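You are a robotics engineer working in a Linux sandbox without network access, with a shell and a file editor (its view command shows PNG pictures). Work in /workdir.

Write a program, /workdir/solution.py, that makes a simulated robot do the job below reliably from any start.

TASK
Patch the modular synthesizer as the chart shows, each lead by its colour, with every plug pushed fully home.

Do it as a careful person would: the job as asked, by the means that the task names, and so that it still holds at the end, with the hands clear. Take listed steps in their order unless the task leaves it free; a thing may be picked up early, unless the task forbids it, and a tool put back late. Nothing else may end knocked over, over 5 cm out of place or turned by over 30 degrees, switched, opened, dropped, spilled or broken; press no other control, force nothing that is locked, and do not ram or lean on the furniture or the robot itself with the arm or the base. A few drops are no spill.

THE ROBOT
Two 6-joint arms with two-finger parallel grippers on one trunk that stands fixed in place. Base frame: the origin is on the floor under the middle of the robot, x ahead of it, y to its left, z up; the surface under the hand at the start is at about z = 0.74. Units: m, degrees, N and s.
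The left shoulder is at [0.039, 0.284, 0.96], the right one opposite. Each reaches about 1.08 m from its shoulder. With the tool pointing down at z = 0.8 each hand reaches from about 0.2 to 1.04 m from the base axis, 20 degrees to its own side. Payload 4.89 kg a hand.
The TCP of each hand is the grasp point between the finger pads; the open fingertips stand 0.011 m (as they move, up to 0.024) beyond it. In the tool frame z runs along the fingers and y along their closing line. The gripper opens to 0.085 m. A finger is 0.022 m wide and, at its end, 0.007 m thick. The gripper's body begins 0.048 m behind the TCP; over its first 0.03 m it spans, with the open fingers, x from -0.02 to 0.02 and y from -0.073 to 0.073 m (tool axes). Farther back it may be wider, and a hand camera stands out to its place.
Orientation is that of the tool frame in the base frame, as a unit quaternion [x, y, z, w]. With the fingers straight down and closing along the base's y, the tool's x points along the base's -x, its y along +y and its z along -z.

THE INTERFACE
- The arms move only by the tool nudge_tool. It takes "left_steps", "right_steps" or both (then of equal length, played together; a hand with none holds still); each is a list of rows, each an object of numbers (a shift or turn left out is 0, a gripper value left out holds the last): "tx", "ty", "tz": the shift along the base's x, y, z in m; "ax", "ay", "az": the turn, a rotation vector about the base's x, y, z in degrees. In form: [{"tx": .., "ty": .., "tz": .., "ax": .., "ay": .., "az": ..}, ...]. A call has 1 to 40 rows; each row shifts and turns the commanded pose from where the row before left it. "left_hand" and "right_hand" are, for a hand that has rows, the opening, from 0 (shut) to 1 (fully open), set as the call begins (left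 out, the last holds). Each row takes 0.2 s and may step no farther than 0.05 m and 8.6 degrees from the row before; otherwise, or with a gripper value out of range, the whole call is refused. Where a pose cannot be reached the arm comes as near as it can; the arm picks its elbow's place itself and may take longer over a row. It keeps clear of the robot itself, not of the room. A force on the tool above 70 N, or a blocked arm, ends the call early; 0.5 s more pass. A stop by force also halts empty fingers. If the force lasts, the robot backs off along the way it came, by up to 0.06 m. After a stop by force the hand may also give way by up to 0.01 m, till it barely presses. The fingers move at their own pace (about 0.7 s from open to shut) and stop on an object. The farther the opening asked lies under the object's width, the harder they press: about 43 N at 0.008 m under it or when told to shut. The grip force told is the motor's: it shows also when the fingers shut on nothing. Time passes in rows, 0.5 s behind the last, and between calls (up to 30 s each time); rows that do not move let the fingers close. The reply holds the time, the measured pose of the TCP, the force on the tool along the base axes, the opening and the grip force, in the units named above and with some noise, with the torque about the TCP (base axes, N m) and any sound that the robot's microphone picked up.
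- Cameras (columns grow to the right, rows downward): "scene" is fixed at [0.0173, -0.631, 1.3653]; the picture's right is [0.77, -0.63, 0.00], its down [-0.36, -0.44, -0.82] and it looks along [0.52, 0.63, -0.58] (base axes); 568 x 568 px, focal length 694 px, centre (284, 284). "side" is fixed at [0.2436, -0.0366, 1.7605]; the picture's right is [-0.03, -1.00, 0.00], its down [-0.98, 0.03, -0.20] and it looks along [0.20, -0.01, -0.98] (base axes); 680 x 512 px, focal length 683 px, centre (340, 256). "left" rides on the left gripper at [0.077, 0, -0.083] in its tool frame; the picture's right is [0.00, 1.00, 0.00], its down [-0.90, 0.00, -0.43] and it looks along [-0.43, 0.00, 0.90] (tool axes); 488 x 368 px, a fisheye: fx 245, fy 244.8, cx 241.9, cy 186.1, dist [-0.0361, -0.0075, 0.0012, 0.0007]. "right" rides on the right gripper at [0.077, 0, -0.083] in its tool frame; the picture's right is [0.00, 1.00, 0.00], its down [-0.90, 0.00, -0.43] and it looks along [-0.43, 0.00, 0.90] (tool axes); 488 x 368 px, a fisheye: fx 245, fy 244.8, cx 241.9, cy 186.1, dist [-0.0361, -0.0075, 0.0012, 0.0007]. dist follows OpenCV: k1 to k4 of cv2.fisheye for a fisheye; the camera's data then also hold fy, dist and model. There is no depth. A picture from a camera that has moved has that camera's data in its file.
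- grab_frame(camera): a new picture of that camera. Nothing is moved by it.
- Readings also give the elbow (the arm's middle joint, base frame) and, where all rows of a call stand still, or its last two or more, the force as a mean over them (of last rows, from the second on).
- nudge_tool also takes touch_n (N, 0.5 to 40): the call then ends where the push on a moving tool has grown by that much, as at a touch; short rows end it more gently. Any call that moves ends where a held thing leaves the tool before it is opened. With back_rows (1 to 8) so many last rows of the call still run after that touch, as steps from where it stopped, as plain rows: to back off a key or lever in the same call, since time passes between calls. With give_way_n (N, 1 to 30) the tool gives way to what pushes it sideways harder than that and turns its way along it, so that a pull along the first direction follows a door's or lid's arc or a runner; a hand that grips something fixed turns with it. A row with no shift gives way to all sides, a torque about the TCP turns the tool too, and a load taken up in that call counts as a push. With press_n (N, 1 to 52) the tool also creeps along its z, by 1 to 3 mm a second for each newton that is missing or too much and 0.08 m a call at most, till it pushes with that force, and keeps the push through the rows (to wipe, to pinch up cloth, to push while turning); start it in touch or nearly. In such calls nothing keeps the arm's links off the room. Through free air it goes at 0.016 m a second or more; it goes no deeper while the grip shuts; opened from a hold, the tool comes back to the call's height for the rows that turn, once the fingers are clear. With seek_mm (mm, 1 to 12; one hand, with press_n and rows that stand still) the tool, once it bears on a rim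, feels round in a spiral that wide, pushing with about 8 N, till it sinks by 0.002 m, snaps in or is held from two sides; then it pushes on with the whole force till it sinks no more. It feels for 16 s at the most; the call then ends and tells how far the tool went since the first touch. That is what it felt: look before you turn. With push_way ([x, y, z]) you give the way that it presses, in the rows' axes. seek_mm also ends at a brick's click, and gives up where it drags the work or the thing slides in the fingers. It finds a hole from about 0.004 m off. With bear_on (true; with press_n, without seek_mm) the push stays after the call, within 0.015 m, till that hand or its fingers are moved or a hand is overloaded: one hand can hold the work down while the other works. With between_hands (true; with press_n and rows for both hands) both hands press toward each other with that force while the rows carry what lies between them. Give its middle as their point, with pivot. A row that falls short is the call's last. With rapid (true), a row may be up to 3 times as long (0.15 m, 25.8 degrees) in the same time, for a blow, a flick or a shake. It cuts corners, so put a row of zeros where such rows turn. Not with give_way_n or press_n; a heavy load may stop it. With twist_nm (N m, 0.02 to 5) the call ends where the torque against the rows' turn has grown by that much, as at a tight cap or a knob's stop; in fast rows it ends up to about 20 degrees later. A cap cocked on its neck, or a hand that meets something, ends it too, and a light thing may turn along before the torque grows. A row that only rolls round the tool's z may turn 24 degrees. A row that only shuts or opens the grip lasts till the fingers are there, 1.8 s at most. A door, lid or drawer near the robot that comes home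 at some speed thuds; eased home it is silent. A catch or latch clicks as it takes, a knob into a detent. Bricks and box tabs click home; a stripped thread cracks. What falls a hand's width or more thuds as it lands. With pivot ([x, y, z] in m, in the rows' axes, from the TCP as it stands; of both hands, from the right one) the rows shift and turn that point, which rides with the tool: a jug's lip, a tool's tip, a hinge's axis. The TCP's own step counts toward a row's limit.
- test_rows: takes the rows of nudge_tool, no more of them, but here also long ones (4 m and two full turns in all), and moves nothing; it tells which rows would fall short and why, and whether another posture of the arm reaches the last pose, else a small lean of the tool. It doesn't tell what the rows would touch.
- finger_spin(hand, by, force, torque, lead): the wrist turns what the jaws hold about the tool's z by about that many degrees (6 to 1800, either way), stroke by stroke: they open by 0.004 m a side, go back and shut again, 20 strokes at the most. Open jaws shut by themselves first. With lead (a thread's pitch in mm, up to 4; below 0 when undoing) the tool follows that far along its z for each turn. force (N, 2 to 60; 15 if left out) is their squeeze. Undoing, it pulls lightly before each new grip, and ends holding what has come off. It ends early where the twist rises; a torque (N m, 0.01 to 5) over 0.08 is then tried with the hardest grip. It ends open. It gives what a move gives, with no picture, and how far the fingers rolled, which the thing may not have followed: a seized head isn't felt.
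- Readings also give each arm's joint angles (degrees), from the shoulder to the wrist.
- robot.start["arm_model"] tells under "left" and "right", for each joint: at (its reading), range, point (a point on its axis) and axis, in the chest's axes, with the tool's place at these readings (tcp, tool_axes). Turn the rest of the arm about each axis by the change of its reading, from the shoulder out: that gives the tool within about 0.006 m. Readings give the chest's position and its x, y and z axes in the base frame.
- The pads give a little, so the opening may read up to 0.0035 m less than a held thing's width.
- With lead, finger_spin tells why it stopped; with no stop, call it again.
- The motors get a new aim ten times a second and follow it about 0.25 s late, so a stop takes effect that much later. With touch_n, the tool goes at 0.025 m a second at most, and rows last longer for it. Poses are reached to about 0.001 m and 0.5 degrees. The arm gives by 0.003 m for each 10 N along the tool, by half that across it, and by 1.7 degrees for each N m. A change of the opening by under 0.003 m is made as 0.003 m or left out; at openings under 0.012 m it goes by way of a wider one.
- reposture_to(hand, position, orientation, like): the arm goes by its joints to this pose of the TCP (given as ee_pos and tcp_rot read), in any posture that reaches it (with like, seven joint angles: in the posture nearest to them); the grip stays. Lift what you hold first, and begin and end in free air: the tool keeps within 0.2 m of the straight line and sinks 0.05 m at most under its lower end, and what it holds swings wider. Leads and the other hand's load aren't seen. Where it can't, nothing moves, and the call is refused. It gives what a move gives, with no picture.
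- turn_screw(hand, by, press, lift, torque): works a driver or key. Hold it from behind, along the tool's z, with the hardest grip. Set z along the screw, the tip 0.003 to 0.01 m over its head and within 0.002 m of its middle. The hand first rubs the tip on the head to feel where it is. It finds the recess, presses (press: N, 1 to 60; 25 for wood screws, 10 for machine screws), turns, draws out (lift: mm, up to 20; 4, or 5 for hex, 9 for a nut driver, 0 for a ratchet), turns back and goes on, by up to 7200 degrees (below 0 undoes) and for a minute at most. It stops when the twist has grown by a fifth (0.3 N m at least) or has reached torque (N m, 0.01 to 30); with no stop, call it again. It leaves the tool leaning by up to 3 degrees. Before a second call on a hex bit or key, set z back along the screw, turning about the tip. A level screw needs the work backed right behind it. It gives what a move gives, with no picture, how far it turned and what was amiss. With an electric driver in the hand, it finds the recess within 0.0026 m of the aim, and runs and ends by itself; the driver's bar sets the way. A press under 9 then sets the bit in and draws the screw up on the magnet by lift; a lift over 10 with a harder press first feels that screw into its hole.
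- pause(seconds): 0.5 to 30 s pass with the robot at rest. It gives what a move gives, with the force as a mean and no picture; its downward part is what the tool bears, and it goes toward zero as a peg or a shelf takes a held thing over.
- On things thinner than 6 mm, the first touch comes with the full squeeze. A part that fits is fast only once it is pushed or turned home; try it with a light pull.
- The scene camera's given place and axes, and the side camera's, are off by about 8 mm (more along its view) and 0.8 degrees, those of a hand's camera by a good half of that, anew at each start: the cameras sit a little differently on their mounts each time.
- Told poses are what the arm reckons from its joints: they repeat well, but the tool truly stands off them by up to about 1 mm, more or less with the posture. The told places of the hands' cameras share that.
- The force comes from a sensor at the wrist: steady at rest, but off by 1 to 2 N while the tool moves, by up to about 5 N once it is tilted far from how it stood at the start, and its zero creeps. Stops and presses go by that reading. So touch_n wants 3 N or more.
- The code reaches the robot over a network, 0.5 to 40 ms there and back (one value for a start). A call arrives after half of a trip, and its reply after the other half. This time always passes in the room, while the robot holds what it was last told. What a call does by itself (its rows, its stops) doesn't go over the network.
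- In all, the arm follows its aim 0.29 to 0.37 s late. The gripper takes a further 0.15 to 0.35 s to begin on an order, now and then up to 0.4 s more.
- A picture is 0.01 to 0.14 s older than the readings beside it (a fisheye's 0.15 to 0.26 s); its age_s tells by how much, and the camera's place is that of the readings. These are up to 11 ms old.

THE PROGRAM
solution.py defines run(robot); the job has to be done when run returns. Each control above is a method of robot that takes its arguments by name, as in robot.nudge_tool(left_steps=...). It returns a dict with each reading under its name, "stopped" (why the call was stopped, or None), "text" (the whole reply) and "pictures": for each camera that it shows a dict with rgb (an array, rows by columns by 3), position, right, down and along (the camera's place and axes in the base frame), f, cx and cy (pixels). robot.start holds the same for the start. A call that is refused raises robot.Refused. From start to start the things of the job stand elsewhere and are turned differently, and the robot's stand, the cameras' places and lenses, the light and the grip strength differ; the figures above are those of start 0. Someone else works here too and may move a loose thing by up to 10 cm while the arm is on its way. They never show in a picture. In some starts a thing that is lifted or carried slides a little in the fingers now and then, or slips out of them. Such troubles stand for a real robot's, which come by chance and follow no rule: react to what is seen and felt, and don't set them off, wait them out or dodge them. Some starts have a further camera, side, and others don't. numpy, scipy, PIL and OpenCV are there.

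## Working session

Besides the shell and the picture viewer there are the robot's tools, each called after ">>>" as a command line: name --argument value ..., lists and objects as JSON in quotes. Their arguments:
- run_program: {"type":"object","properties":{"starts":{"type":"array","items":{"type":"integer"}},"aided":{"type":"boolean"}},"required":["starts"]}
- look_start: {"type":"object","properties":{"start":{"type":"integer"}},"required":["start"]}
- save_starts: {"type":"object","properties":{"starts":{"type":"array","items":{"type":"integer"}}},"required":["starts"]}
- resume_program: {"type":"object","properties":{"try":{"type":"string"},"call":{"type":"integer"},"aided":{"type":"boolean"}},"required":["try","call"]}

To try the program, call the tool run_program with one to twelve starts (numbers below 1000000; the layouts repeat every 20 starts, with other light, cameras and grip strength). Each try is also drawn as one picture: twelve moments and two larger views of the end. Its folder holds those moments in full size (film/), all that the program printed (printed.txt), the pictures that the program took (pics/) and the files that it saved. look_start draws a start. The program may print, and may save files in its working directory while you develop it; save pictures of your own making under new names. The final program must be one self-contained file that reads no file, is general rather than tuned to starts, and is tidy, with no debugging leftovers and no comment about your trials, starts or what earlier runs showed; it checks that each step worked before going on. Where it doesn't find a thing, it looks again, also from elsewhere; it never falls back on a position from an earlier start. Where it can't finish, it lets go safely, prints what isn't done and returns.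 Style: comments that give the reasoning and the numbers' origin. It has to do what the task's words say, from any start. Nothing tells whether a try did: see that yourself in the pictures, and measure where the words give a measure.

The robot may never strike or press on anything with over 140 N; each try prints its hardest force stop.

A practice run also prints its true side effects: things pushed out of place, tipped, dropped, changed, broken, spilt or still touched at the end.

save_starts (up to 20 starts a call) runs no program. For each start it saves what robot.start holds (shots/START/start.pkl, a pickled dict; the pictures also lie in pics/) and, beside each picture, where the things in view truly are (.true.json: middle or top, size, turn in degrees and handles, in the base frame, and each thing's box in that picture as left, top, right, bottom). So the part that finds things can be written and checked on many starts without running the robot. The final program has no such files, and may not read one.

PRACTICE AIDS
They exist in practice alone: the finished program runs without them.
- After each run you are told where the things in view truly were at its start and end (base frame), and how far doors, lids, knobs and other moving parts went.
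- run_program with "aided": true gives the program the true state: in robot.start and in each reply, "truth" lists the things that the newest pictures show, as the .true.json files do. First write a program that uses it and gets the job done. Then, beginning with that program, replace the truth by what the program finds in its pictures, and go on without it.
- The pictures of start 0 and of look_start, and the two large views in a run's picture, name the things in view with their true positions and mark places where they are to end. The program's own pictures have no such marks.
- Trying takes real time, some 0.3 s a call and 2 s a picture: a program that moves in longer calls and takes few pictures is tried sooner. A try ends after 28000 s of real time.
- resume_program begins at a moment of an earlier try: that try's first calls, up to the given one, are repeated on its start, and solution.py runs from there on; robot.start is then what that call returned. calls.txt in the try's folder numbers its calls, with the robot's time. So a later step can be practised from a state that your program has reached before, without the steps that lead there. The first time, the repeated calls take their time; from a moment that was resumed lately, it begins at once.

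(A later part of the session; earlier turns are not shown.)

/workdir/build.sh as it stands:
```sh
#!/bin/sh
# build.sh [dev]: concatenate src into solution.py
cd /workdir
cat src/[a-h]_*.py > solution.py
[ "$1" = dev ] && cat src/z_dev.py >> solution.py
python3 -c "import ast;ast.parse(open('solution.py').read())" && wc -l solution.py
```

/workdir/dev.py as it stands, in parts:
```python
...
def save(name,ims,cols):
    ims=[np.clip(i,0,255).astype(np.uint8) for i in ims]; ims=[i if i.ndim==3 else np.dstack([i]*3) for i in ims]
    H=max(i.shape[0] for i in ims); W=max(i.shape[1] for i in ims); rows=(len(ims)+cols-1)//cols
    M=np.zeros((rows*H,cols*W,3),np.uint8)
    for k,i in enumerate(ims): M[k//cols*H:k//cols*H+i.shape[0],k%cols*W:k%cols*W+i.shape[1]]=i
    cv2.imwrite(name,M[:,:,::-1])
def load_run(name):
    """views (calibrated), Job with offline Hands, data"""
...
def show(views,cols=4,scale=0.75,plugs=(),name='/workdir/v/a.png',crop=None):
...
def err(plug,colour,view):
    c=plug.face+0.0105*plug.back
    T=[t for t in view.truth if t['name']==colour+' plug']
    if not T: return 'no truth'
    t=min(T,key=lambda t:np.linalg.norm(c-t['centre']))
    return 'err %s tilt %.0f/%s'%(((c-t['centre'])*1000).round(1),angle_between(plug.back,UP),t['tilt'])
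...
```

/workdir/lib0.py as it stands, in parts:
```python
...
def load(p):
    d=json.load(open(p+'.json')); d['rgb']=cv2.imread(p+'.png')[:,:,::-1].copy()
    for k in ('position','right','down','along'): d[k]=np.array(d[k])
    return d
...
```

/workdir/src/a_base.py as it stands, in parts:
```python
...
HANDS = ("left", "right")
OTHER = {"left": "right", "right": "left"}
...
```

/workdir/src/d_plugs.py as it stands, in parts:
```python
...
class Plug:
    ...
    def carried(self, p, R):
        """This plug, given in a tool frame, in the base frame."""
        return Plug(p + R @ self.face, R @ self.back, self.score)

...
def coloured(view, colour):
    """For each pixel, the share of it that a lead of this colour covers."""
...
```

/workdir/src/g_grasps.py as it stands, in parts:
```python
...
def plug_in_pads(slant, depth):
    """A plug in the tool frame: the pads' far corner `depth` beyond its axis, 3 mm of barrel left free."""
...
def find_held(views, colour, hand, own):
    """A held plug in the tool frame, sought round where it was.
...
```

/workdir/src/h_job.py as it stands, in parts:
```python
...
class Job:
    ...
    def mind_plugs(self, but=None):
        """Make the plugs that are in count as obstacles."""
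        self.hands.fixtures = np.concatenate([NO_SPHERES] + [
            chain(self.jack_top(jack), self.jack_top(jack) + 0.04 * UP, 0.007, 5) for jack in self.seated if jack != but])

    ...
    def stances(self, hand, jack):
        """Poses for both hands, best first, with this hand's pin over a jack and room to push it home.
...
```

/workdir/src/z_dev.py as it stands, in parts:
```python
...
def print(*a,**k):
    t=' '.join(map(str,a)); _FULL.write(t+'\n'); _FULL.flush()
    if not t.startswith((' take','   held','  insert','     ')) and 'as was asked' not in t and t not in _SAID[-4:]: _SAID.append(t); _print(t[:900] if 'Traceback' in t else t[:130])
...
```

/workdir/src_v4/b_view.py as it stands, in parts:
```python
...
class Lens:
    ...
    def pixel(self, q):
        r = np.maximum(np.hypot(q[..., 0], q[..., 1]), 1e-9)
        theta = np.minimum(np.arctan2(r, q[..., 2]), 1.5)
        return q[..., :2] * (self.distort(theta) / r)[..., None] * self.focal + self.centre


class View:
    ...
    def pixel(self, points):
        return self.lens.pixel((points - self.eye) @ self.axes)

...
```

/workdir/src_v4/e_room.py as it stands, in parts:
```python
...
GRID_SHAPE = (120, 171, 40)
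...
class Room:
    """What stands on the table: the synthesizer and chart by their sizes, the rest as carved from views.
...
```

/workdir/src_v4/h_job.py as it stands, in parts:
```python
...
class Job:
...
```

```bash
cd /workdir && ./build.sh dev && ls runs | tail -20 && cat dev.py | head -80 && cat t10.py
```

```text
1786 solution.py
029_start3
030_start10
030_start14
030_start4
030_start6
031_start6
032_start4
033_start3
034_start12
034_start13
034_start18
034_start3
034_start6
034_start8
035_start0
035_start1
035_start12
035_start18
035_start2
035_start5
import pickle, glob, time, os, json
SRC=sorted(f for f in glob.glob('/workdir/src/*.py') if not os.path.basename(f).startswith(('dev','z_')))
exec(compile(''.join(open(f).read() for f in SRC),'src','exec'))
np.set_printoptions(precision=4,suppress=True,linewidth=160)
def load_views(path,lenses=None):
    log=pickle.load(open(path,'rb')); lenses=lenses or {}
    vs=[]
    for e in log:
        L=lenses.setdefault(e['hand'],None) or Lens(e['picture']); lenses[e['hand']]=L
        v=View(e['hand'],e['picture'],L,e['grippers'],e['links']); v.truth=e.get('truth'); vs.append(v)
    return vs,lenses
def save(name,ims,cols):
    ims=[np.clip(i,0,255).astype(np.uint8) for i in ims]; ims=[i if i.ndim==3 else np.dstack([i]*3) for i in ims]
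    H=max(i.shape[0] for i in ims); W=max(i.shape[1] for i in ims); rows=(len(ims)+cols-1)//cols
    M=np.zeros((rows*H,cols*W,3),np.uint8)
    for k,i in enumerate(ims): M[k//cols*H:k//cols*H+i.shape[0],k%cols*W:k%cols*W+i.shape[1]]=i
    cv2.imwrite(name,M[:,:,::-1])
def load_run(name):
    """views (calibrated), Job with offline Hands, data"""
    d=pickle.load(open(f'/workdir/runs/{name}/views.pkl','rb')); s=int(name.split('start')[1])%20
    class R: start=pickle.load(open(f'/workdir/shots/{s}/start.pkl','rb'))
    job=Job(R); job.synth,job.chart=d['synth'],d['chart']; lenses={}
    class LV(list):
        def __getitem__(self,k):
            if isinstance(k,slice): return [self[i] for i in range(*k.indices(len(self)))]
            e=list.__getitem__(self,k)
            if isinstance(e,dict):
                pic=dict(e['picture']); pic['rgb']=cv2.imdecode(pic['rgb'],1)
                if e['hand'] not in lenses:
                    L=lenses[e['hand']]=Lens(pic); L.mount,L.gain=d['lenses'][e['hand']]
                v=View(e['hand'],pic,lenses[e['hand']],e['grippers'],e['links']); v.truth=e['truth']; v.call=e['call']; v.index=k%len(self)
                v.held={h:Plug(*x) for h,x in e['held'].items()}
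                self[k]=v; return v
            return e
    job.calls=d.get('calls')
    return LV(d['log']),job
def put(job,view):
    for h,g in view.grippers.items():
        job.hands.reading[h+'_width']=g[2]; job.hands.reading[h+'_ee_pos']=g[0]; job.hands.reading[h+'_tcp_rot']=Rotation.from_matrix(g[1]).as_quat()
    job.hands.held=dict(view.held)
def show(views,cols=4,scale=0.75,plugs=(),name='/workdir/v/a.png',crop=None):
    ims=[]
    for v in views:
        im=np.clip(v.rgb*125,0,255).astype(np.uint8); off=np.zeros(2)
        if crop is not None:
            c=np.round(v.pixel(np.array(crop[0]))); im=cv2.getRectSubPix(im,(crop[1],)*2,tuple(map(float,c))); off=c-(crop[1]-1)/2
        im=cv2.resize(im,None,fx=scale,fy=scale,interpolation=cv2.INTER_AREA if scale<1 else cv2.INTER_CUBIC)
        for q in plugs:
            ac,al,b=picture_axes(v,q.face,q.back)
            for P in [q.tip,q.face]+[q.face+s*q.back+k*r*ac for s,r in OUTLINE for k in (-1,1)]:
                cv2.circle(im,tuple(int(round(x)) for x in (v.pixel(P)-off+0.5)*scale-0.5),1,(0,255,255),-1)
        cv2.putText(im,'%d%s'%(v.index,v.hand[0]),(4,16),0,0.5,(255,255,0),1); ims.append(im)
    save(name,ims,cols)
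def why(H,hand,pose,width):
    p,R=pose; j,l=H.arms[hand].solve(p[None],R[None])
    g=placed(gripper_spheres(width),p,R); t=placed(finger_points(width),p,R)
    a,b,c=H.room_for(g),H.room_for(np.nan_to_num(l[0])),H.room_for(t)
    print('joints',j[0].round(),'gripper %.4f #%d'%(a.min(),a.argmin()),g[a.argmin()],'links %.4f #%d'%(b.min(),b.argmin()),'tips %.4f'%c.min(),'all',H.margins({hand:(p[None],R[None])},width))
def err(plug,colour,view):
    c=plug.face+0.0105*plug.back
    T=[t for t in view.truth if t['name']==colour+' plug']
    if not T: return 'no truth'
    t=min(T,key=lambda t:np.linalg.norm(c-t['centre']))
    return 'err %s tilt %.0f/%s'%(((c-t['centre'])*1000).round(1),angle_between(plug.back,UP),t['tilt'])
def plot3(layers,centre,half=0.25,px=420,name='/workdir/v/a.png'):
    """layers: [(spheres (n,4), rgb)]; three orthographic views"""
    ims=[]; k=px/(2*half)
    for i,j in ((0,1),(0,2),(1,2)):
        im=np.full((px,px,3),255,np.uint8)
        for S,col in layers:
            for s in S: cv2.circle(im,(int((s[i]-centre[i]+half)*k),int((half-s[j]+centre[j])*k)),max(int(s[3]*k),1),col,1)
        cv2.putText(im,'xyz'[i]+'-'+'xyz'[j],(4,16),0,0.5,(0,0,0),1); ims.append(im)
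    save(name,ims,3)
def hand_spheres(view,hand):
    p,R,w=view.grippers[hand]; return np.concatenate([placed(gripper_spheres(w),p,R),placed(finger_points(w),p,R)])
def put_call(job,n):
    r=job.calls[n][2]; job.hands.reading=dict(job.hands.reading,**r)
exec(open('dev.py').read())
class Rb: start=pickle.load(open('/workdir/shots/3/start.pkl','rb'))
job=Job(Rb); H=job.hands
for h in HANDS: H.reading[h+'_width']=0.012
own=plug_in_pads(45,0.011)[0]
H.held={h:own for h in HANDS}
r=H.room=Room.__new__(Room); r.distance=np.ones(GRID_SHAPE)
import itertools
for x in (0.36,0.40,0.44,0.5,0.72):
  for y in (-0.2,-0.1,0,0.1,0.2):
    line=[]
    for yaw in (-15,20):
      job.synth=r.synth=np.array([x,y,yaw])
      for hand,jack in (('left',(0,'front')),('right',(1,'front')),('left',(3,'front')),('right',(4,'front'))):
        S=job.stances(hand,jack)
        line.append('%4d@%4s'%(len(S),'%.0f'%np.degrees(np.arctan2(-S[0][hand][1][0,1],S[0][hand][1][1,1])) if S else ''))
    print(x,'%5s'%y,*line)
```

```bash
cd /workdir && cat > t15.py <<'EOF'
exec(open('dev.py').read())
class Rb: start=pickle.load(open('/workdir/shots/3/start.pkl','rb'))
job=Job(Rb); H=job.hands
own=plug_in_pads(45,0.011)[0]
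r=H.room=Room.__new__(Room); r.distance=np.ones(GRID_SHAPE)
P=[]
for s in range(20):
    T=[t for f in glob.glob(f'shots/{s}/pics/*.true.json') for t in (lambda j: j if isinstance(j,list) else j.get('things',j))(json.load(open(f))) if 'synth' in t['name']]
    if T: P.append((s,T[0]['centre'][0],T[0]['centre'][1],T[0]['yaw']))
leads=[((1,'rear'),(3,'rear')),((2,'rear'),(4,'rear')),((0,'rear'),(2,'front')),((3,'front'),(4,'front')),((0,'front'),(1,'front'))]
for s,x,y,yaw in P:
    yaw=(yaw+45)%90-45
    job.synth=r.synth=np.array([x,y,yaw]); line=[]; job.seated={}
    for jacks in leads:
        jo=dict(zip(HANDS,jacks)); base=dict(job.seated); n=[]
        for hand in HANDS:
            job.seated=dict(base); job.mind_plugs(); H.held={h:own for h in HANDS}
            for h in HANDS: H.reading[h+'_width']=0.012
            n.append(len(job.stances(hand,jo[hand])))
            job.seated[jo[hand]]='x'; job.mind_plugs(); del H.held[hand]; H.reading[hand+'_width']=0.0
            n.append(len(job.stances(OTHER[hand],jo[OTHER[hand]])))
        job.seated=dict(base,**{}); job.seated.update({j:'x' for j in jacks})
        line.append('%3d %3d/%3d %3d |'%tuple(n))
    print('%2d %.2f %5.2f %3.0f'%(s,x,y,yaw),*line)
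EOF
time python3 t15.py; grep -h "" runs/035_start12/calls.txt | head -3; python3 - <<'EOF'
import pickle,glob
for f in sorted(glob.glob('/workdir/runs/03*/views.pkl')):
    try: d=pickle.load(open(f,'rb'))
    except Exception as e: continue
    W=[(c[2][h+'_width']) for c in d['calls'] if c and c[0]=='nudge_tool' for h in ('left','right') if c[2][h+'_width']<0.008]
    if W: print(f,sorted(set(W))[:12])
EOF
```

```text
 4 0.56  0.01   4 265 278/265 278 | 131 255/250 161 | 250 234/243 233 | 144 363/258 206 | 257 207/142 363 |
1 0.1 s test_rows
2 3.6 s nudge_tool
3 3.6 s test_rows
/workdir/runs/032_start4/views.pkl [0.0]
/workdir/runs/033_start3/views.pkl [0.0]
/workdir/runs/035_start18/views.pkl [0.0, 0.0016]
/workdir/runs/035_start5/views.pkl [0.0]
real	0m14.982s
user	0m13.291s
sys	0m1.726s
```

```bash
cd /workdir && python3 - <<'EOF'
import pickle,glob
S={}
for f in sorted(glob.glob('/workdir/runs/0*/views.pkl')):
    try: d=pickle.load(open(f,'rb'))
    except Exception as e: continue
    if isinstance(d,dict) and d.get('snaps'): S[int(f.split('start')[1].split('/')[0])]=d['snaps'][0][1]['job']['synth'].round(2)
for k in sorted(S): print(k,S[k])
EOF
sed -i 's/^P=\[\]$/P=[(0,x,y,w) for x in (0.42,0.48,0.66) for y in (-0.12,0.12) for w in (-15,15)]/; s/^for s in range(20):/for s in range(0):/' t15.py; time python3 t15.py
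```

```text
0 [ 0.5  -0.03 12.58]
1 [0.48 0.08 7.02]
2 [ 0.54 -0.09 20.34]
3 [ 0.44  0.02 -1.18]
4 [0.56 0.01 4.19]
5 [ 0.46  0.03 -3.95]
6 [ 0.55  0.06 -0.62]
8 [ 0.59  0.05 -1.05]
10 [ 0.53 -0.11 -1.99]
12 [ 0.53 -0.06  1.05]
13 [0.51 0.11 6.99]
14 [ 0.59 -0.02  2.39]
18 [ 0.44  0.07 -8.41]
 0 0.42 -0.12 -15 197 159/124 227 |  64  92/ 73 106 | 238 148/153 218 |  28  92/ 74  56 | 233 206/144 337 |
 0 0.42 -0.12  15 199 138/125 232 |  63  95/ 97  86 | 211 101/103 215 |  24  48/ 50  36 | 167 146/106 290 |
 0 0.42  0.12 -15 125 232/199 138 |  94 230/211 122 |  97  80/ 84  85 | 106 291/167 146 |  50  36/ 24  48 |
 0 0.42  0.12  15 124 227/197 159 | 131 241/238 161 |  73  86/ 71  87 | 144 337/234 206 |  74  56/ 28  92 |
 0 0.48 -0.12 -15 252 206/175 266 |  94 144/123 132 | 250 211/221 233 |  48 157/116  94 | 258 206/144 363 |
 0 0.48 -0.12  15 248 279/266 271 | 115 172/175 157 | 250 165/170 231 |  41 135/107  61 | 218 207/147 342 |
 0 0.48  0.12 -15 266 271/248 279 | 131 254/250 161 | 175 174/170 156 | 147 343/218 207 | 107  62/ 41 135 |
 0 0.48  0.12  15 175 266/252 206 | 131 255/250 161 | 123 156/141 131 | 144 363/258 206 | 116  94/ 48 157 |
 0 0.66 -0.12 -15 265 277/265 278 | 131 254/250 161 | 250 234/241 233 | 145 363/257 206 | 258 206/144 363 |
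 0 0.66 -0.12  15 257 279/266 273 | 127 255/250 158 | 249 234/244 231 | 123 363/258 199 | 253 207/147 361 |
 0 0.66  0.12 -15 266 273/257 279 | 131 254/249 161 | 250 231/233 233 | 147 361/253 207 | 258 199/123 363 |
 0 0.66  0.12  15 265 278/265 277 | 131 255/250 161 | 250 234/243 232 | 144 363/258 206 | 257 206/145 363 |
real	2m40.020s
user	2m23.598s
sys	0m16.558s
```

>>> run_program --starts '[12,18,7,9,11,15]' --aided true

```text
start 12: the program ran to its end; ended at 1246 s after 777 calls; force stops 0; side effects: none; picture: runs/036_start12/film.png
truly, at the start (base frame, m): yellow lead middle [0.474, 0.192, 0.743]; yellow plug middle [0.379, 0.154, 0.746], turned -57.0 degrees; yellow plug middle [0.402, 0.121, 0.746], turned -57.0 degrees; green lead middle [0.489, -0.38, 0.743]; green plug middle [0.407, -0.323, 0.746], turned -119.0 degrees; green plug middle [0.387, -0.358, 0.746], turned -119.0 degrees; red lead middle [0.546, 0.223, 0.744]; red plug middle [0.471, 0.292, 0.746], turned -120.0 degrees; red plug middle [0.45, 0.258, 0.746], turned -121.0 degrees; blue lead middle [0.469, -0.256, 0.743]; blue plug middle [0.375, -0.217, 0.746], turned -101.0 degrees; blue plug middle [0.368, -0.256, 0.746], turned -101.0 degrees; orange lead middle [0.355, -0.164, 0.743]; orange plug middle [0.357, -0.074, 0.746], turned -174.0 degrees; orange plug middle [0.318, -0.078, 0.746], turned -174.0 degrees; patch chart middle [0.78, -0.151, 0.873], turned -103.0 degrees
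truly, at the end (base frame, m): yellow lead middle [0.54, 0.04, 0.824]; yellow plug middle [0.488, 0.055, 0.803], turned -106.0 degrees; yellow plug middle [0.489, -0.001, 0.803], turned 33.0 degrees; green lead middle [0.474, 0.0, 0.823]; green plug middle [0.49, -0.058, 0.803], turned 29.0 degrees; green plug middle [0.528, 0.055, 0.803], turned -160.0 degrees; red lead middle [0.584, -0.058, 0.852]; red plug middle [0.531, -0.112, 0.803], turned 62.0 degrees; red plug middle [0.529, 0.0, 0.803], turned -119.0 degrees; blue lead middle [0.585, -0.118, 0.846]; blue plug middle [0.53, -0.057, 0.803], turned 178.0 degrees; blue plug middle [0.532, -0.168, 0.803], turned -74.0 degrees; orange lead middle [0.498, -0.122, 0.886]; orange plug middle [0.492, -0.169, 0.803], turned -75.0 degrees; orange plug middle [0.491, -0.113, 0.802], turned 170.0 degrees; orange block middle [0.415, -0.51, 0.785], turned -96.0 degrees
Done: every lead is patched as the chart shows and was seen to be home.
plug z 0.802 0.803
seated 10 pecks 10 takes 11
calls 777 cpu 106

start 18: the program ran to its end; ended at 2055 s after 1218 calls; force stops 0; side effects: none; picture: runs/036_start18/film.png
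truly, at the start (base frame, m): yellow lead middle [0.387, 0.234, 0.743]; yellow plug middle [0.291, 0.269, 0.746], turned -99.0 degrees; yellow plug middle [0.285, 0.23, 0.746], turned -99.0 degrees; green lead middle [0.432, -0.276, 0.743]; green plug middle [0.341, -0.235, 0.746], turned -107.0 degrees; green plug middle [0.329, -0.273, 0.746], turned -107.0 degrees; red lead middle [0.365, 0.382, 0.743]; red plug middle [0.263, 0.371, 0.746], turned -73.0 degrees; red plug middle [0.275, 0.333, 0.746], turned -73.0 degrees; blue lead middle [0.454, -0.189, 0.743]; blue plug middle [0.37, -0.132, 0.746], turned -113.0 degrees; blue plug middle [0.354, -0.169, 0.746], turned -113.0 degrees; orange lead middle [0.332, -0.069, 0.743]; orange plug middle [0.312, 0.032, 0.746], turned -143.0 degrees; orange plug middle [0.28, 0.008, 0.746], turned -143.0 degrees; polish bottle middle [0.545, 0.475, 0.795], turned -75.0 degrees
truly, at the end (base frame, m): yellow lead middle [0.421, 0.122, 0.887]; yellow plug middle [0.411, 0.184, 0.803], turned -158.0 degrees; yellow plug middle [0.403, 0.128, 0.803], turned -64.0 degrees; green lead middle [0.388, 0.142, 0.831]; green plug middle [0.395, 0.073, 0.803], turned 12.0 degrees; green plug middle [0.45, 0.178, 0.802], turned -143.0 degrees; red lead middle [0.489, 0.056, 0.85]; red plug middle [0.427, 0.012, 0.803], turned 40.0 degrees; red plug middle [0.443, 0.123, 0.802], turned -107.0 degrees; blue lead middle [0.48, 0.012, 0.848]; blue plug middle [0.435, 0.067, 0.802], turned -154.0 degrees; blue plug middle [0.419, -0.044, 0.803], turned -9.0 degrees; orange lead middle [0.365, -0.023, 0.818]; orange plug middle [0.38, -0.038, 0.803], turned -164.0 degrees; orange plug middle [0.387, 0.017, 0.802], turned 174.0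 degrees; oil bottle middle [0.38, 0.47, 0.783], turned -75.0 degrees
   [call 737 ['heard: pop']]
   [call 878 ['heard: pop']]
   CAUGHT c1085 [0.31 0.27 0.88] [ 3.2 -1.  -2.4]
   ASIDE [0.03 0.21 0.09] [-2.55  0.67 -0.24]
Done: every lead is patched as the chart shows and was seen to be home.
synth moved [0. 1. 0.]
plug z 0.802 0.803
seated 10 pecks 29 takes 15
calls 1218 cpu 191

start 7: the program ran to its end; ended at 1244 s after 788 calls; force stops 0; side effects: none; picture: runs/036_start7/film.png
truly, at the start (base frame, m): yellow lead middle [0.642, 0.227, 0.743]; yellow plug middle [0.542, 0.212, 0.746], turned -70.0 degrees; yellow plug middle [0.555, 0.174, 0.746], turned -70.0 degrees; green lead middle [0.531, -0.318, 0.743]; green plug middle [0.43, -0.331, 0.746], turned -71.0 degrees; green plug middle [0.443, -0.369, 0.746], turned -71.0 degrees; red lead middle [0.501, 0.233, 0.743]; red plug middle [0.4, 0.23, 0.746], turned -81.0 degrees; red plug middle [0.407, 0.191, 0.746], turned -81.0 degrees; blue lead middle [0.612, -0.255, 0.743]; blue plug middle [0.511, -0.246, 0.746], turned -84.0 degrees; blue plug middle [0.515, -0.285, 0.746], turned -81.0 degrees; orange lead middle [0.469, 0.004, 0.743]; orange plug middle [0.426, 0.096, 0.746], turned -144.0 degrees; orange plug middle [0.394, 0.073, 0.746], turned -144.0 degrees; teal block middle [0.545, -0.43, 0.77], turned -102.0 degrees
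truly, at the end (base frame, m): yellow lead middle [0.563, 0.042, 0.892]; yellow plug middle [0.539, 0.017, 0.803], turned 59.0 degrees; yellow plug middle [0.533, 0.073, 0.802], turned -108.0 degrees; green lead middle [0.511, 0.021, 0.829]; green plug middle [0.544, -0.039, 0.803], turned 5.0 degrees; green plug middle [0.573, 0.076, 0.803], turned 155.0 degrees; red lead middle [0.632, -0.022, 0.823]; red plug middle [0.579, 0.021, 0.803], turned -103.0 degrees; red plug middle [0.589, -0.091, 0.803], turned 25.0 degrees; blue lead middle [0.538, -0.096, 0.849]; blue plug middle [0.594, -0.147, 0.802], turned 1.0 degrees; blue plug middle [0.584, -0.035, 0.803], turned 152.0 degrees; orange lead middle [0.56, -0.128, 0.896]; orange plug middle [0.554, -0.151, 0.802], turned 35.0 degrees; orange plug middle [0.549, -0.095, 0.803], turned -117.0 degrees; orange block middle [0.465, -0.51, 0.785], turned -96.0 degrees
Done: every lead is patched as the chart shows and was seen to be home.
plug z 0.802 0.803
seated 10 pecks 11 takes 12
calls 788 cpu 109

start 9: the program ran to its end; ended at 1267 s after 778 calls; force stops 0; side effects: none; picture: runs/036_start9/film.png
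truly, at the start (base frame, m): yellow lead middle [0.606, 0.278, 0.743]; yellow plug middle [0.512, 0.316, 0.746], turned -101.0 degrees; yellow plug middle [0.505, 0.276, 0.746], turned -101.0 degrees; green lead middle [0.459, -0.113, 0.744]; green plug middle [0.357, -0.114, 0.746], turned -79.0 degrees; green plug middle [0.365, -0.153, 0.746], turned -79.0 degrees; red lead middle [0.459, 0.38, 0.743]; red plug middle [0.366, 0.336, 0.746], turned -53.0 degrees; red plug middle [0.39, 0.304, 0.746], turned -53.0 degrees; blue lead middle [0.538, -0.126, 0.744]; blue plug middle [0.437, -0.126, 0.746], turned -77.0 degrees; blue plug middle [0.444, -0.166, 0.746], turned -79.0 degrees; orange lead middle [0.398, -0.055, 0.743]; orange plug middle [0.387, 0.046, 0.746], turned -163.0 degrees; orange plug middle [0.349, 0.034, 0.746], turned -163.0 degrees; polish bottle middle [0.645, 0.475, 0.795], turned -75.0 degrees
truly, at the end (base frame, m): yellow lead middle [0.604, 0.162, 0.845]; yellow plug middle [0.548, 0.188, 0.803], turned -115.0 degrees; yellow plug middle [0.544, 0.132, 0.802], turned -8.0 degrees; green lead middle [0.615, 0.109, 0.841]; green plug middle [0.588, 0.184, 0.802], turned 171.0 degrees; green plug middle [0.539, 0.076, 0.802], turned -72.0 degrees; red lead middle [0.634, 0.065, 0.835]; red plug middle [0.575, 0.017, 0.803], turned 49.0 degrees; red plug middle [0.584, 0.129, 0.803], turned -116.0 degrees; blue lead middle [0.626, 0.018, 0.832]; blue plug middle [0.579, 0.073, 0.803], turned -179.0 degrees; blue plug middle [0.57, -0.039, 0.802], turned 38.0 degrees; orange lead middle [0.537, -0.013, 0.896]; orange plug middle [0.531, -0.036, 0.803], turned 9.0 degrees; orange plug middle [0.535, 0.02, 0.803], turned -118.0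 degrees; oil bottle middle [0.48, 0.47, 0.783], turned -75.0 degrees
Done: every lead is patched as the chart shows and was seen to be home.
plug z 0.802 0.803
seated 10 pecks 11 takes 11
calls 778 cpu 105

start 11: the program ran to its end; ended at 1507 s after 900 calls; force stops 0; side effects: none; picture: runs/036_start11/film.png
truly, at the start (base frame, m): yellow lead middle [0.506, 0.355, 0.748]; yellow plug middle [0.415, 0.311, 0.746], turned -52.0 degrees; yellow plug middle [0.439, 0.28, 0.746], turned -52.0 degrees; green lead middle [0.621, -0.219, 0.743]; green plug middle [0.53, -0.174, 0.746], turned -105.0 degrees; green plug middle [0.52, -0.213, 0.746], turned -105.0 degrees; red lead middle [0.599, 0.355, 0.743]; red plug middle [0.522, 0.421, 0.746], turned -119.0 degrees; red plug middle [0.502, 0.387, 0.746], turned -119.0 degrees; blue lead middle [0.445, -0.04, 0.745]; blue plug middle [0.348, -0.07, 0.746], turned -62.0 degrees; blue plug middle [0.365, -0.104, 0.746], turned -60.0 degrees; orange lead middle [0.464, 0.05, 0.744]; orange plug middle [0.43, 0.145, 0.746], turned -149.0 degrees; orange plug middle [0.395, 0.125, 0.746], turned -147.0 degrees; cleaner bottle middle [0.56, 0.52, 0.789], turned -75.0 degrees
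truly, at the end (base frame, m): yellow lead middle [0.587, 0.215, 0.824]; yellow plug middle [0.534, 0.228, 0.802], turned -113.0 degrees; yellow plug middle [0.537, 0.172, 0.803], turned 4.0 degrees; green lead middle [0.507, 0.17, 0.841]; green plug middle [0.539, 0.116, 0.803], turned 14.0 degrees; green plug middle [0.574, 0.23, 0.803], turned 155.0 degrees; red lead middle [0.625, 0.114, 0.816]; red plug middle [0.577, 0.174, 0.803], turned -162.0 degrees; red plug middle [0.582, 0.062, 0.802], turned -8.0 degrees; blue lead middle [0.633, 0.06, 0.825]; blue plug middle [0.579, 0.118, 0.803], turned -159.0 degrees; blue plug middle [0.584, 0.006, 0.802], turned -78.0 degrees; orange lead middle [0.599, 0.022, 0.832]; orange plug middle [0.542, 0.06, 0.802], turned -125.0 degrees; orange plug middle [0.544, 0.004, 0.803], turned -77.0 degrees; oil bottle middle [0.48, 0.52, 0.783], turned -75.0 degrees
   [call 635 ['heard: pop']]
Done: every lead is patched as the chart shows and was seen to be home.
plug z 0.802 0.803
seated 10 pecks 11 takes 13
calls 900 cpu 122

start 15: the program ran to its end; ended at 1263 s after 759 calls; force stops 0; side effects: none; picture: runs/036_start15/film.png
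truly, at the start (base frame, m): yellow lead middle [0.662, 0.37, 0.743]; yellow plug middle [0.56, 0.367, 0.746], turned -77.0 degrees; yellow plug middle [0.569, 0.328, 0.746], turned -77.0 degrees; green lead middle [0.58, -0.163, 0.743]; green plug middle [0.478, -0.174, 0.746], turned -73.0 degrees; green plug middle [0.49, -0.212, 0.746], turned -73.0 degrees; red lead middle [0.669, 0.436, 0.743]; red plug middle [0.569, 0.453, 0.746], turned -88.0 degrees; red plug middle [0.57, 0.413, 0.746], turned -88.0 degrees; blue lead middle [0.49, -0.092, 0.743]; blue plug middle [0.416, -0.021, 0.746], turned -122.0 degrees; blue plug middle [0.395, -0.055, 0.746], turned -122.0 degrees; orange lead middle [0.472, 0.11, 0.743]; orange plug middle [0.52, 0.2, 0.746], turned 163.0 degrees; orange plug middle [0.482, 0.212, 0.746], turned 163.0 degrees; cleaner bottle middle [0.61, 0.52, 0.789], turned -75.0 degrees
truly, at the end (base frame, m): yellow lead middle [0.655, 0.216, 0.869]; yellow plug middle [0.603, 0.246, 0.803], turned -110.0 degrees; yellow plug middle [0.603, 0.19, 0.803], turned -1.0 degrees; green lead middle [0.659, 0.196, 0.873]; green plug middle [0.603, 0.134, 0.803], turned -70.0 degrees; green plug middle [0.643, 0.246, 0.803], turned 133.0 degrees; red lead middle [0.662, 0.13, 0.891]; red plug middle [0.643, 0.078, 0.803], turned 46.0 degrees; red plug middle [0.643, 0.19, 0.803], turned -108.0 degrees; blue lead middle [0.625, 0.083, 0.831]; blue plug middle [0.643, 0.022, 0.803], turned 12.0 degrees; blue plug middle [0.643, 0.134, 0.803], turned 110.0 degrees; orange lead middle [0.66, 0.051, 0.841]; orange plug middle [0.603, 0.078, 0.803], turned -112.0 degrees; orange plug middle [0.603, 0.022, 0.803], turned -27.0 degrees; oil bottle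 middle [0.53, 0.52, 0.783], turned -75.0 degrees
Done: every lead is patched as the chart shows and was seen to be home.
plug z 0.803 0.803
seated 10 pecks 10 takes 11
calls 759 cpu 102
```

```bash
cd /workdir && rm -rf src_v5 && cp -r src src_v5 && cat runs/036_start18/log.txt | cut -c1-150 | grep -v "proud\|     up"
```

```text
 take c89 v27 red left [0.265 0.33  0.746] 0.99 err [-0. -0.  0.] tilt 90/90 cost -0.90 slant 45 skew 0
 take c127 v30 red right [ 0.406 -0.003  0.941] 0.98 err [ 0.5  1.2 -0.9] tilt 5/3 cost -1.26 slant 45 skew 0
   held v31 l [ 5.9 -0.4 34.6] slant 45 lat 1 s 0.59 err [-0.2  0.3 -0.6] tilt 1/1
   held v31 r [11.7  0.1 28.5] slant 47 lat -0 s 0.55 err [-0.3 -0.  -0.5] tilt 2/2
  insert c137 left (1, 'rear') yaw -13
     17.1 mm True
   held v33 r [11.8  0.4 26.9] slant 48 lat 0 s 0.57 err [-1.1 -0.3  0.2] tilt 1/0
  insert c163 right (3, 'rear') yaw 11
     -0.8 mm False
   held v35 r [11.9  0.4 26.8] slant 48 lat -0 s 0.57 err [-1.6 -0.5  0.1] tilt 0/1
  insert c173 right (3, 'rear') yaw 11
     13.2 mm True
 take c224 v46 blue right [ 0.345 -0.165  0.746] 0.99 err [1.1 0.3 0. ] tilt 90/90 cost 0.10 slant 90 skew 0
 take c262 v49 blue left [0.394 0.036 0.93 ] 0.81 err [ 0.1 -0.3  2.1] tilt 4/4 cost -1.26 slant 45 skew 0
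 take c286 v52 blue right [ 0.378 -0.016  0.946] 0.98 err [ 1.4  0.5 -0.9] tilt 26/25 cost -1.10 slant 45 skew 0
   held v53 l [12.3  0.6 31.8] slant 48 lat 0 s 0.57 err [ 0.7  0.5 -0.3] tilt 3/3
   held v53 r [12.4  0.3 28.3] slant 48 lat -1 s 0.52 err [-1.   0.4 -0.1] tilt 3/2
  insert c296 left (2, 'rear') yaw -28
     20.0 mm True
   held v55 r [12.4 -0.5 29.4] slant 47 lat 0 s 0.52 err [-0.1 -0.9 -0.9] tilt 2/1
  insert c323 right (4, 'rear') yaw 12
     13.9 mm True
 take c374 v66 green right [ 0.332 -0.232  0.746] 0.99 err [1.3 0.2 0. ] tilt 90/90 cost 0.30 slant 90 skew 0
 take c416 v70 green left [0.405 0.029 0.92 ] 0.87 err [-0.6 -0.2  2.5] tilt 8/5 cost -1.08 slant 45 skew 0
 take c440 v73 green right [ 0.386 -0.007  0.95 ] 0.98 err [ 0.8  0.5 -0.1] tilt 20/19 cost -0.95 slant 45 skew 0
   held v74 l [12.6  0.4 32.7] slant 53 lat 0 s 0.55 err [ 2.   0.7 -0.1] tilt 8/4
  insert c450 left (0, 'rear') yaw 2
     10.2 mm False
   held v76 l [12.2  0.1 31.5] slant 53 lat 0 s 0.54 err [1.8 0.1 0. ] tilt 1/2
  insert c468 left (0, 'rear') yaw 2
     7.8 mm False
   held v78 l [11.4  0.1 31.6] slant 51 lat -1 s 0.49 err [ 0.8  0.1 -1.1] tilt 2/4
  insert c485 left (0, 'rear') yaw 2
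     1.0 mm False
   held v80 l [11.5  0.1 30.9] slant 48 lat -0 s 0.50 err [-0.4  0.8 -0.2] tilt 3/2
   held v80 r [11.6  0.2 30.4] slant 45 lat -0 s 0.56 err [-0.8 -0.  -0.3] tilt 0/2
  insert c496 left (0, 'rear') yaw 2
     13.6 mm True
   held v82 r [11.7 -0.  30.8] slant 46 lat -0 s 0.54 err [ 0.  -0.4 -0.1] tilt 1/2
  insert c520 right (2, 'front') yaw 42
     14.5 mm True
 take c572 v93 orange left [0.274 0.016 0.746] 0.99 err [ 0.6 -0.3  0. ] tilt 90/90 cost -0.53 slant 53 skew 10
 take c610 v96 orange right [ 0.386 -0.039  0.941] 0.98 err [0.6 0.1 0.7] tilt 16/15 cost -0.95 slant 45 skew 0
   held v97 l [10.  -0.2 34.7] slant 53 lat 1 s 0.70 err [-0.2  0.5 -0.8] tilt 1/1
   held v97 r [11.7  0.3 29.9] slant 44 lat -1 s 0.55 err [-0.4  0.  -0.7] tilt 1/1
 take c638 v101 orange left [0.35  0.014 0.979] 0.98 err [-0.4  0.2  0.3] tilt 42/42 cost -1.10 slant 45 skew 0
   held v102 r [12.4  0.8 28.2] slant 48 lat -1 s 0.54 err [-1.9  0.   0.5] tilt 2/1
   held v102 l [11.  -0.4 29.7] slant 46 lat 1 s 0.58 err [ 0.  -0.2 -0.2] tilt 1/1
  insert c648 left (3, 'front') yaw -28
     13.4 mm True
   held v104 r [12.7  0.1 26.4] slant 50 lat -1 s 0.52 err [-2.8 -0.6  1.2] tilt 3/1
  insert c672 right (4, 'front') yaw 12
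     -1.2 mm False
   held v106 r [13.   0.7 26.5] slant 50 lat -1 s 0.49 err [-2.4 -0.2  0.6] tilt 1/4
  insert c682 right (4, 'front') yaw 12
     -0.9 mm False
   held v108 r [13.   0.5 26.5] slant 49 lat -1 s 0.52 err [-2.6 -0.5  0.1] tilt 1/4
  insert c692 right (4, 'front') yaw 12
     -0.6 mm False
   held v110 r [ 7.4  0.8 36.8] slant 71 lat -0 s 0.72 err [12.2  3.  -3.1] tilt 22/3
   [call 737 ['heard: pop']]
 take c766 v120 orange right [0.357 0.003 0.957] 0.98 err [ 0.4  0.1 -0.7] tilt 54/54 cost -0.93 slant 45 skew 10
   held v121 l [12.1  0.2 30.9] slant 48 lat -0 s 0.59 err [-0.3 -0.1  0.2] tilt 3/2
   held v121 r [10.4  0.1 31.2] slant 44 lat 1 s 0.54 err [-0.3  0.5 -0.6] tilt 1/2
  insert c776 left (3, 'front') yaw -29
     14.4 mm True
   held v123 r [ 9.  -0.2 33.5] slant 54 lat 1 s 0.65 err [ 4.4  1.1 -1.5] tilt 11/0
  insert c801 right (4, 'front') yaw 11
     5.1 mm False
   held v125 r [ 9.8 -0.  31.7] slant 56 lat 0 s 0.45 err [ 3.5  0.7 -0.7] tilt 1/11
  insert c817 right (4, 'front') yaw 12
     1.2 mm False
   held v127 r [ 8.5  0.4 33.4] slant 53 lat -0 s 0.50 err [ 4.   1.  -0.6] tilt 3/12
  insert c828 right (4, 'front') yaw 12
     0.4 mm False
   held v129 r [10.4  1.1 30.4] slant 43 lat -1 s 0.48 err [-0.8  0.9 -0. ] tilt 10/10
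  insert c839 right (4, 'front') yaw 12
     -0.1 mm False
   [call 878 ['heard: pop']]
 take c907 v139 orange right [0.342 0.006 0.975] 0.98 err [ 0.3  1.2 -0.8] tilt 35/35 cost -0.95 slant 45 skew 0
   held v140 l [11.9 -0.  31.4] slant 47 lat 0 s 0.59 err [ 0.5  0.3 -0.2] tilt 2/2
   held v140 r [11.3  0.5 28.3] slant 47 lat 0 s 0.54 err [-0.9  0.5 -0.7] tilt 2/1
  insert c917 left (3, 'front') yaw -28
     14.2 mm True
   held v142 r [10.2 -0.2 29.8] slant 44 lat 1 s 0.55 err [ 0.1 -0.7 -0.6] tilt 3/1
  insert c941 right (4, 'front') yaw -3
     0.1 mm False
   held v144 r [10.3  0.8 29.8] slant 45 lat -1 s 0.59 err [ 0.8  0.6 -0.3] tilt 1/2
  insert c952 right (4, 'front') yaw 12
     0.2 mm False
   held v146 r [10.6 -0.2 29.7] slant 43 lat 1 s 0.57 err [-0.5 -0.  -0.6] tilt 1/2
  insert c963 right (4, 'front') yaw -3
     1.5 mm False
   held v148 r [10.3  0.  29.4] slant 45 lat 1 s 0.55 err [ 0.2 -0.1 -0.4] tilt 2/3
  insert c974 right (4, 'front') yaw -3
     -0.1 mm False
   held v150 r [10.6 -0.2 29.7] slant 44 lat 0 s 0.57 err [ 0.2 -0.1 -0.7] tilt 2/1
  insert c985 right (4, 'front') yaw -3
     0.4 mm False
   held v152 r [ 9.9  0.7 29.5] slant 45 lat -1 s 0.64 err [ 0.4  0.3 -0.3] tilt 2/3
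  insert c996 right (4, 'front') yaw 27
     -0.3 mm False
   held v154 r [11.3  0.4 28.5] slant 47 lat -0 s 0.55 err [-1.1  0.3 -0.3] tilt 1/1
  insert c1007 right (4, 'front') yaw 12
     14.0 mm True
 take c1073 v168 yellow left [0.281 0.271 0.746] 0.99 err [0.3 0.1 0. ] tilt 90/90 cost -0.73 slant 45 skew 10
   CAUGHT c1085 [0.31 0.27 0.88] [ 3.2 -1.  -2.4]
   ASIDE [0.03 0.21 0.09] [-2.55  0.67 -0.24]
 take c1118 v171 yellow right [ 0.376 -0.025  0.937] 0.98 err [ 0.1  0.4 -0.1] tilt 8/8 cost -0.95 slant 45 skew 0
   held v172 l [ 8.5  0.  32.5] slant 53 lat 0 s 0.72 err [-0.3 -0.   0.6] tilt 8/8
  insert c1128 left (0, 'front') yaw -73
     16.5 mm True
   held v174 r [11.6 -0.  29.4] slant 45 lat 1 s 0.56 err [-0.8  0.3 -0.1] tilt 1/1
  insert c1152 right (1, 'front') yaw 12
     15.8 mm True
Done: every lead is patched as the chart shows and was seen to be home.
synth moved [0. 1. 0.]
plug z 0.802 0.803
seated 10 pecks 29 takes 15
calls 1218 cpu 191
```

View /workdir/runs/036_start18/film.png

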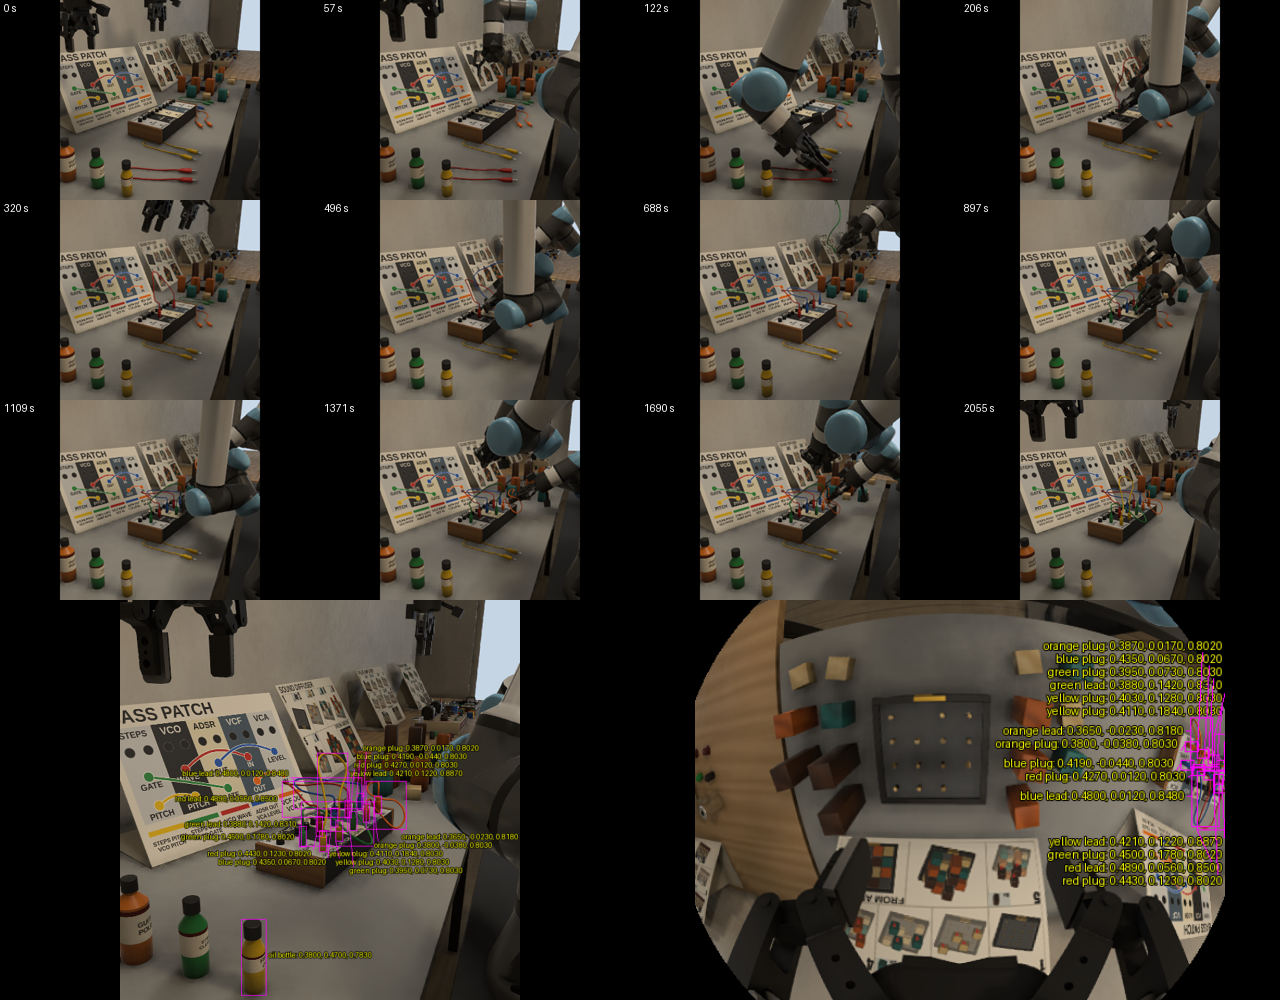

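```bash
cd /workdir && cat > t12.py <<'EOF'
exec(open('dev.py').read())
V,job=load_run('036_start18')
ims=[]
vs=[V[k] for k in (104,105,110,111,123,124,142,143)]
show(vs,4,0.75)
EOF
python3 t12.py
```

```text
(no output)
```

View /workdir/v/a.png

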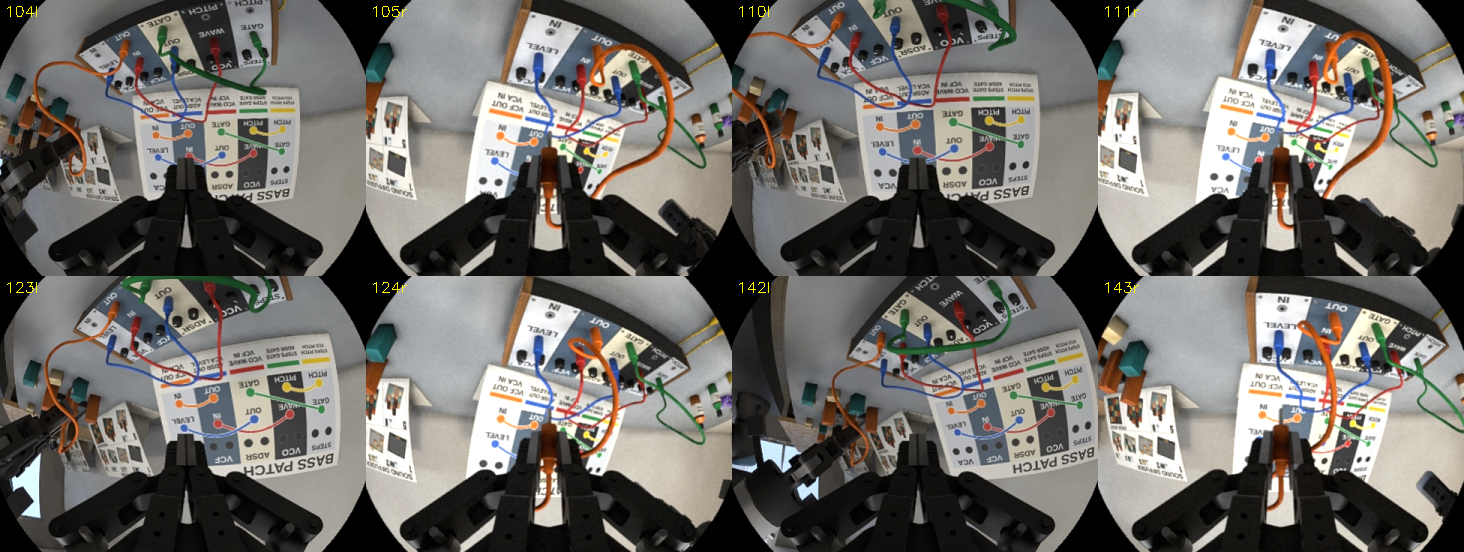

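```bash
cd /workdir && cat > t12.py <<'EOF'
exec(open('dev.py').read())
V,job=load_run('036_start18')
ims=[]
for k in (102,104,110,123,125,142):
    v=V[k]; own=v.held['right']; r=find_held([v,V[k+1]],'orange','right',own); q=r.carried(*v.grippers['right'][:2])
    print(k,err(q,'orange',V[k+1]),np.linalg.norm(q.middle-v.eye).round(3),v.pixel(q.middle).round())
    show([v],1,4,[q],crop=(q.middle,60),name='v/b.png'); ims.append(cv2.imread('v/b.png')[:,:,::-1])
    c=np.round(v.pixel(q.middle)); ims.append(cv2.resize(cv2.getRectSubPix(coloured(v,'orange'),(60,60),tuple(map(float,c)))*255,None,fx=4,fy=4))
    ims.append(cv2.resize(cv2.getRectSubPix(np.clip(v.rgb*190,0,255).astype(np.uint8),(60,60),tuple(map(float,c))),None,fx=4,fy=4,interpolation=cv2.INTER_CUBIC))
save('v/a.png',ims,6)
EOF
python3 t12.py
```

```text
102 err [-2.1  0.1  0.8] tilt 2/1 0.222 [ 88. 228.]
104 err [-3.4 -0.3  1.7] tilt 2/1 0.229 [ 97. 184.]
110 err [12.   3.  -2.6] tilt 22/3 0.201 [ 72. 165.]
123 err [ 4.4  1.2 -1.5] tilt 11/0 0.222 [ 95. 177.]
125 err [ 3.1  0.8 -0.6] tilt 1/11 0.257 [147. 202.]
142 err [-12.7   0.6   4.2] tilt 24/1 0.258 [153. 207.]
```

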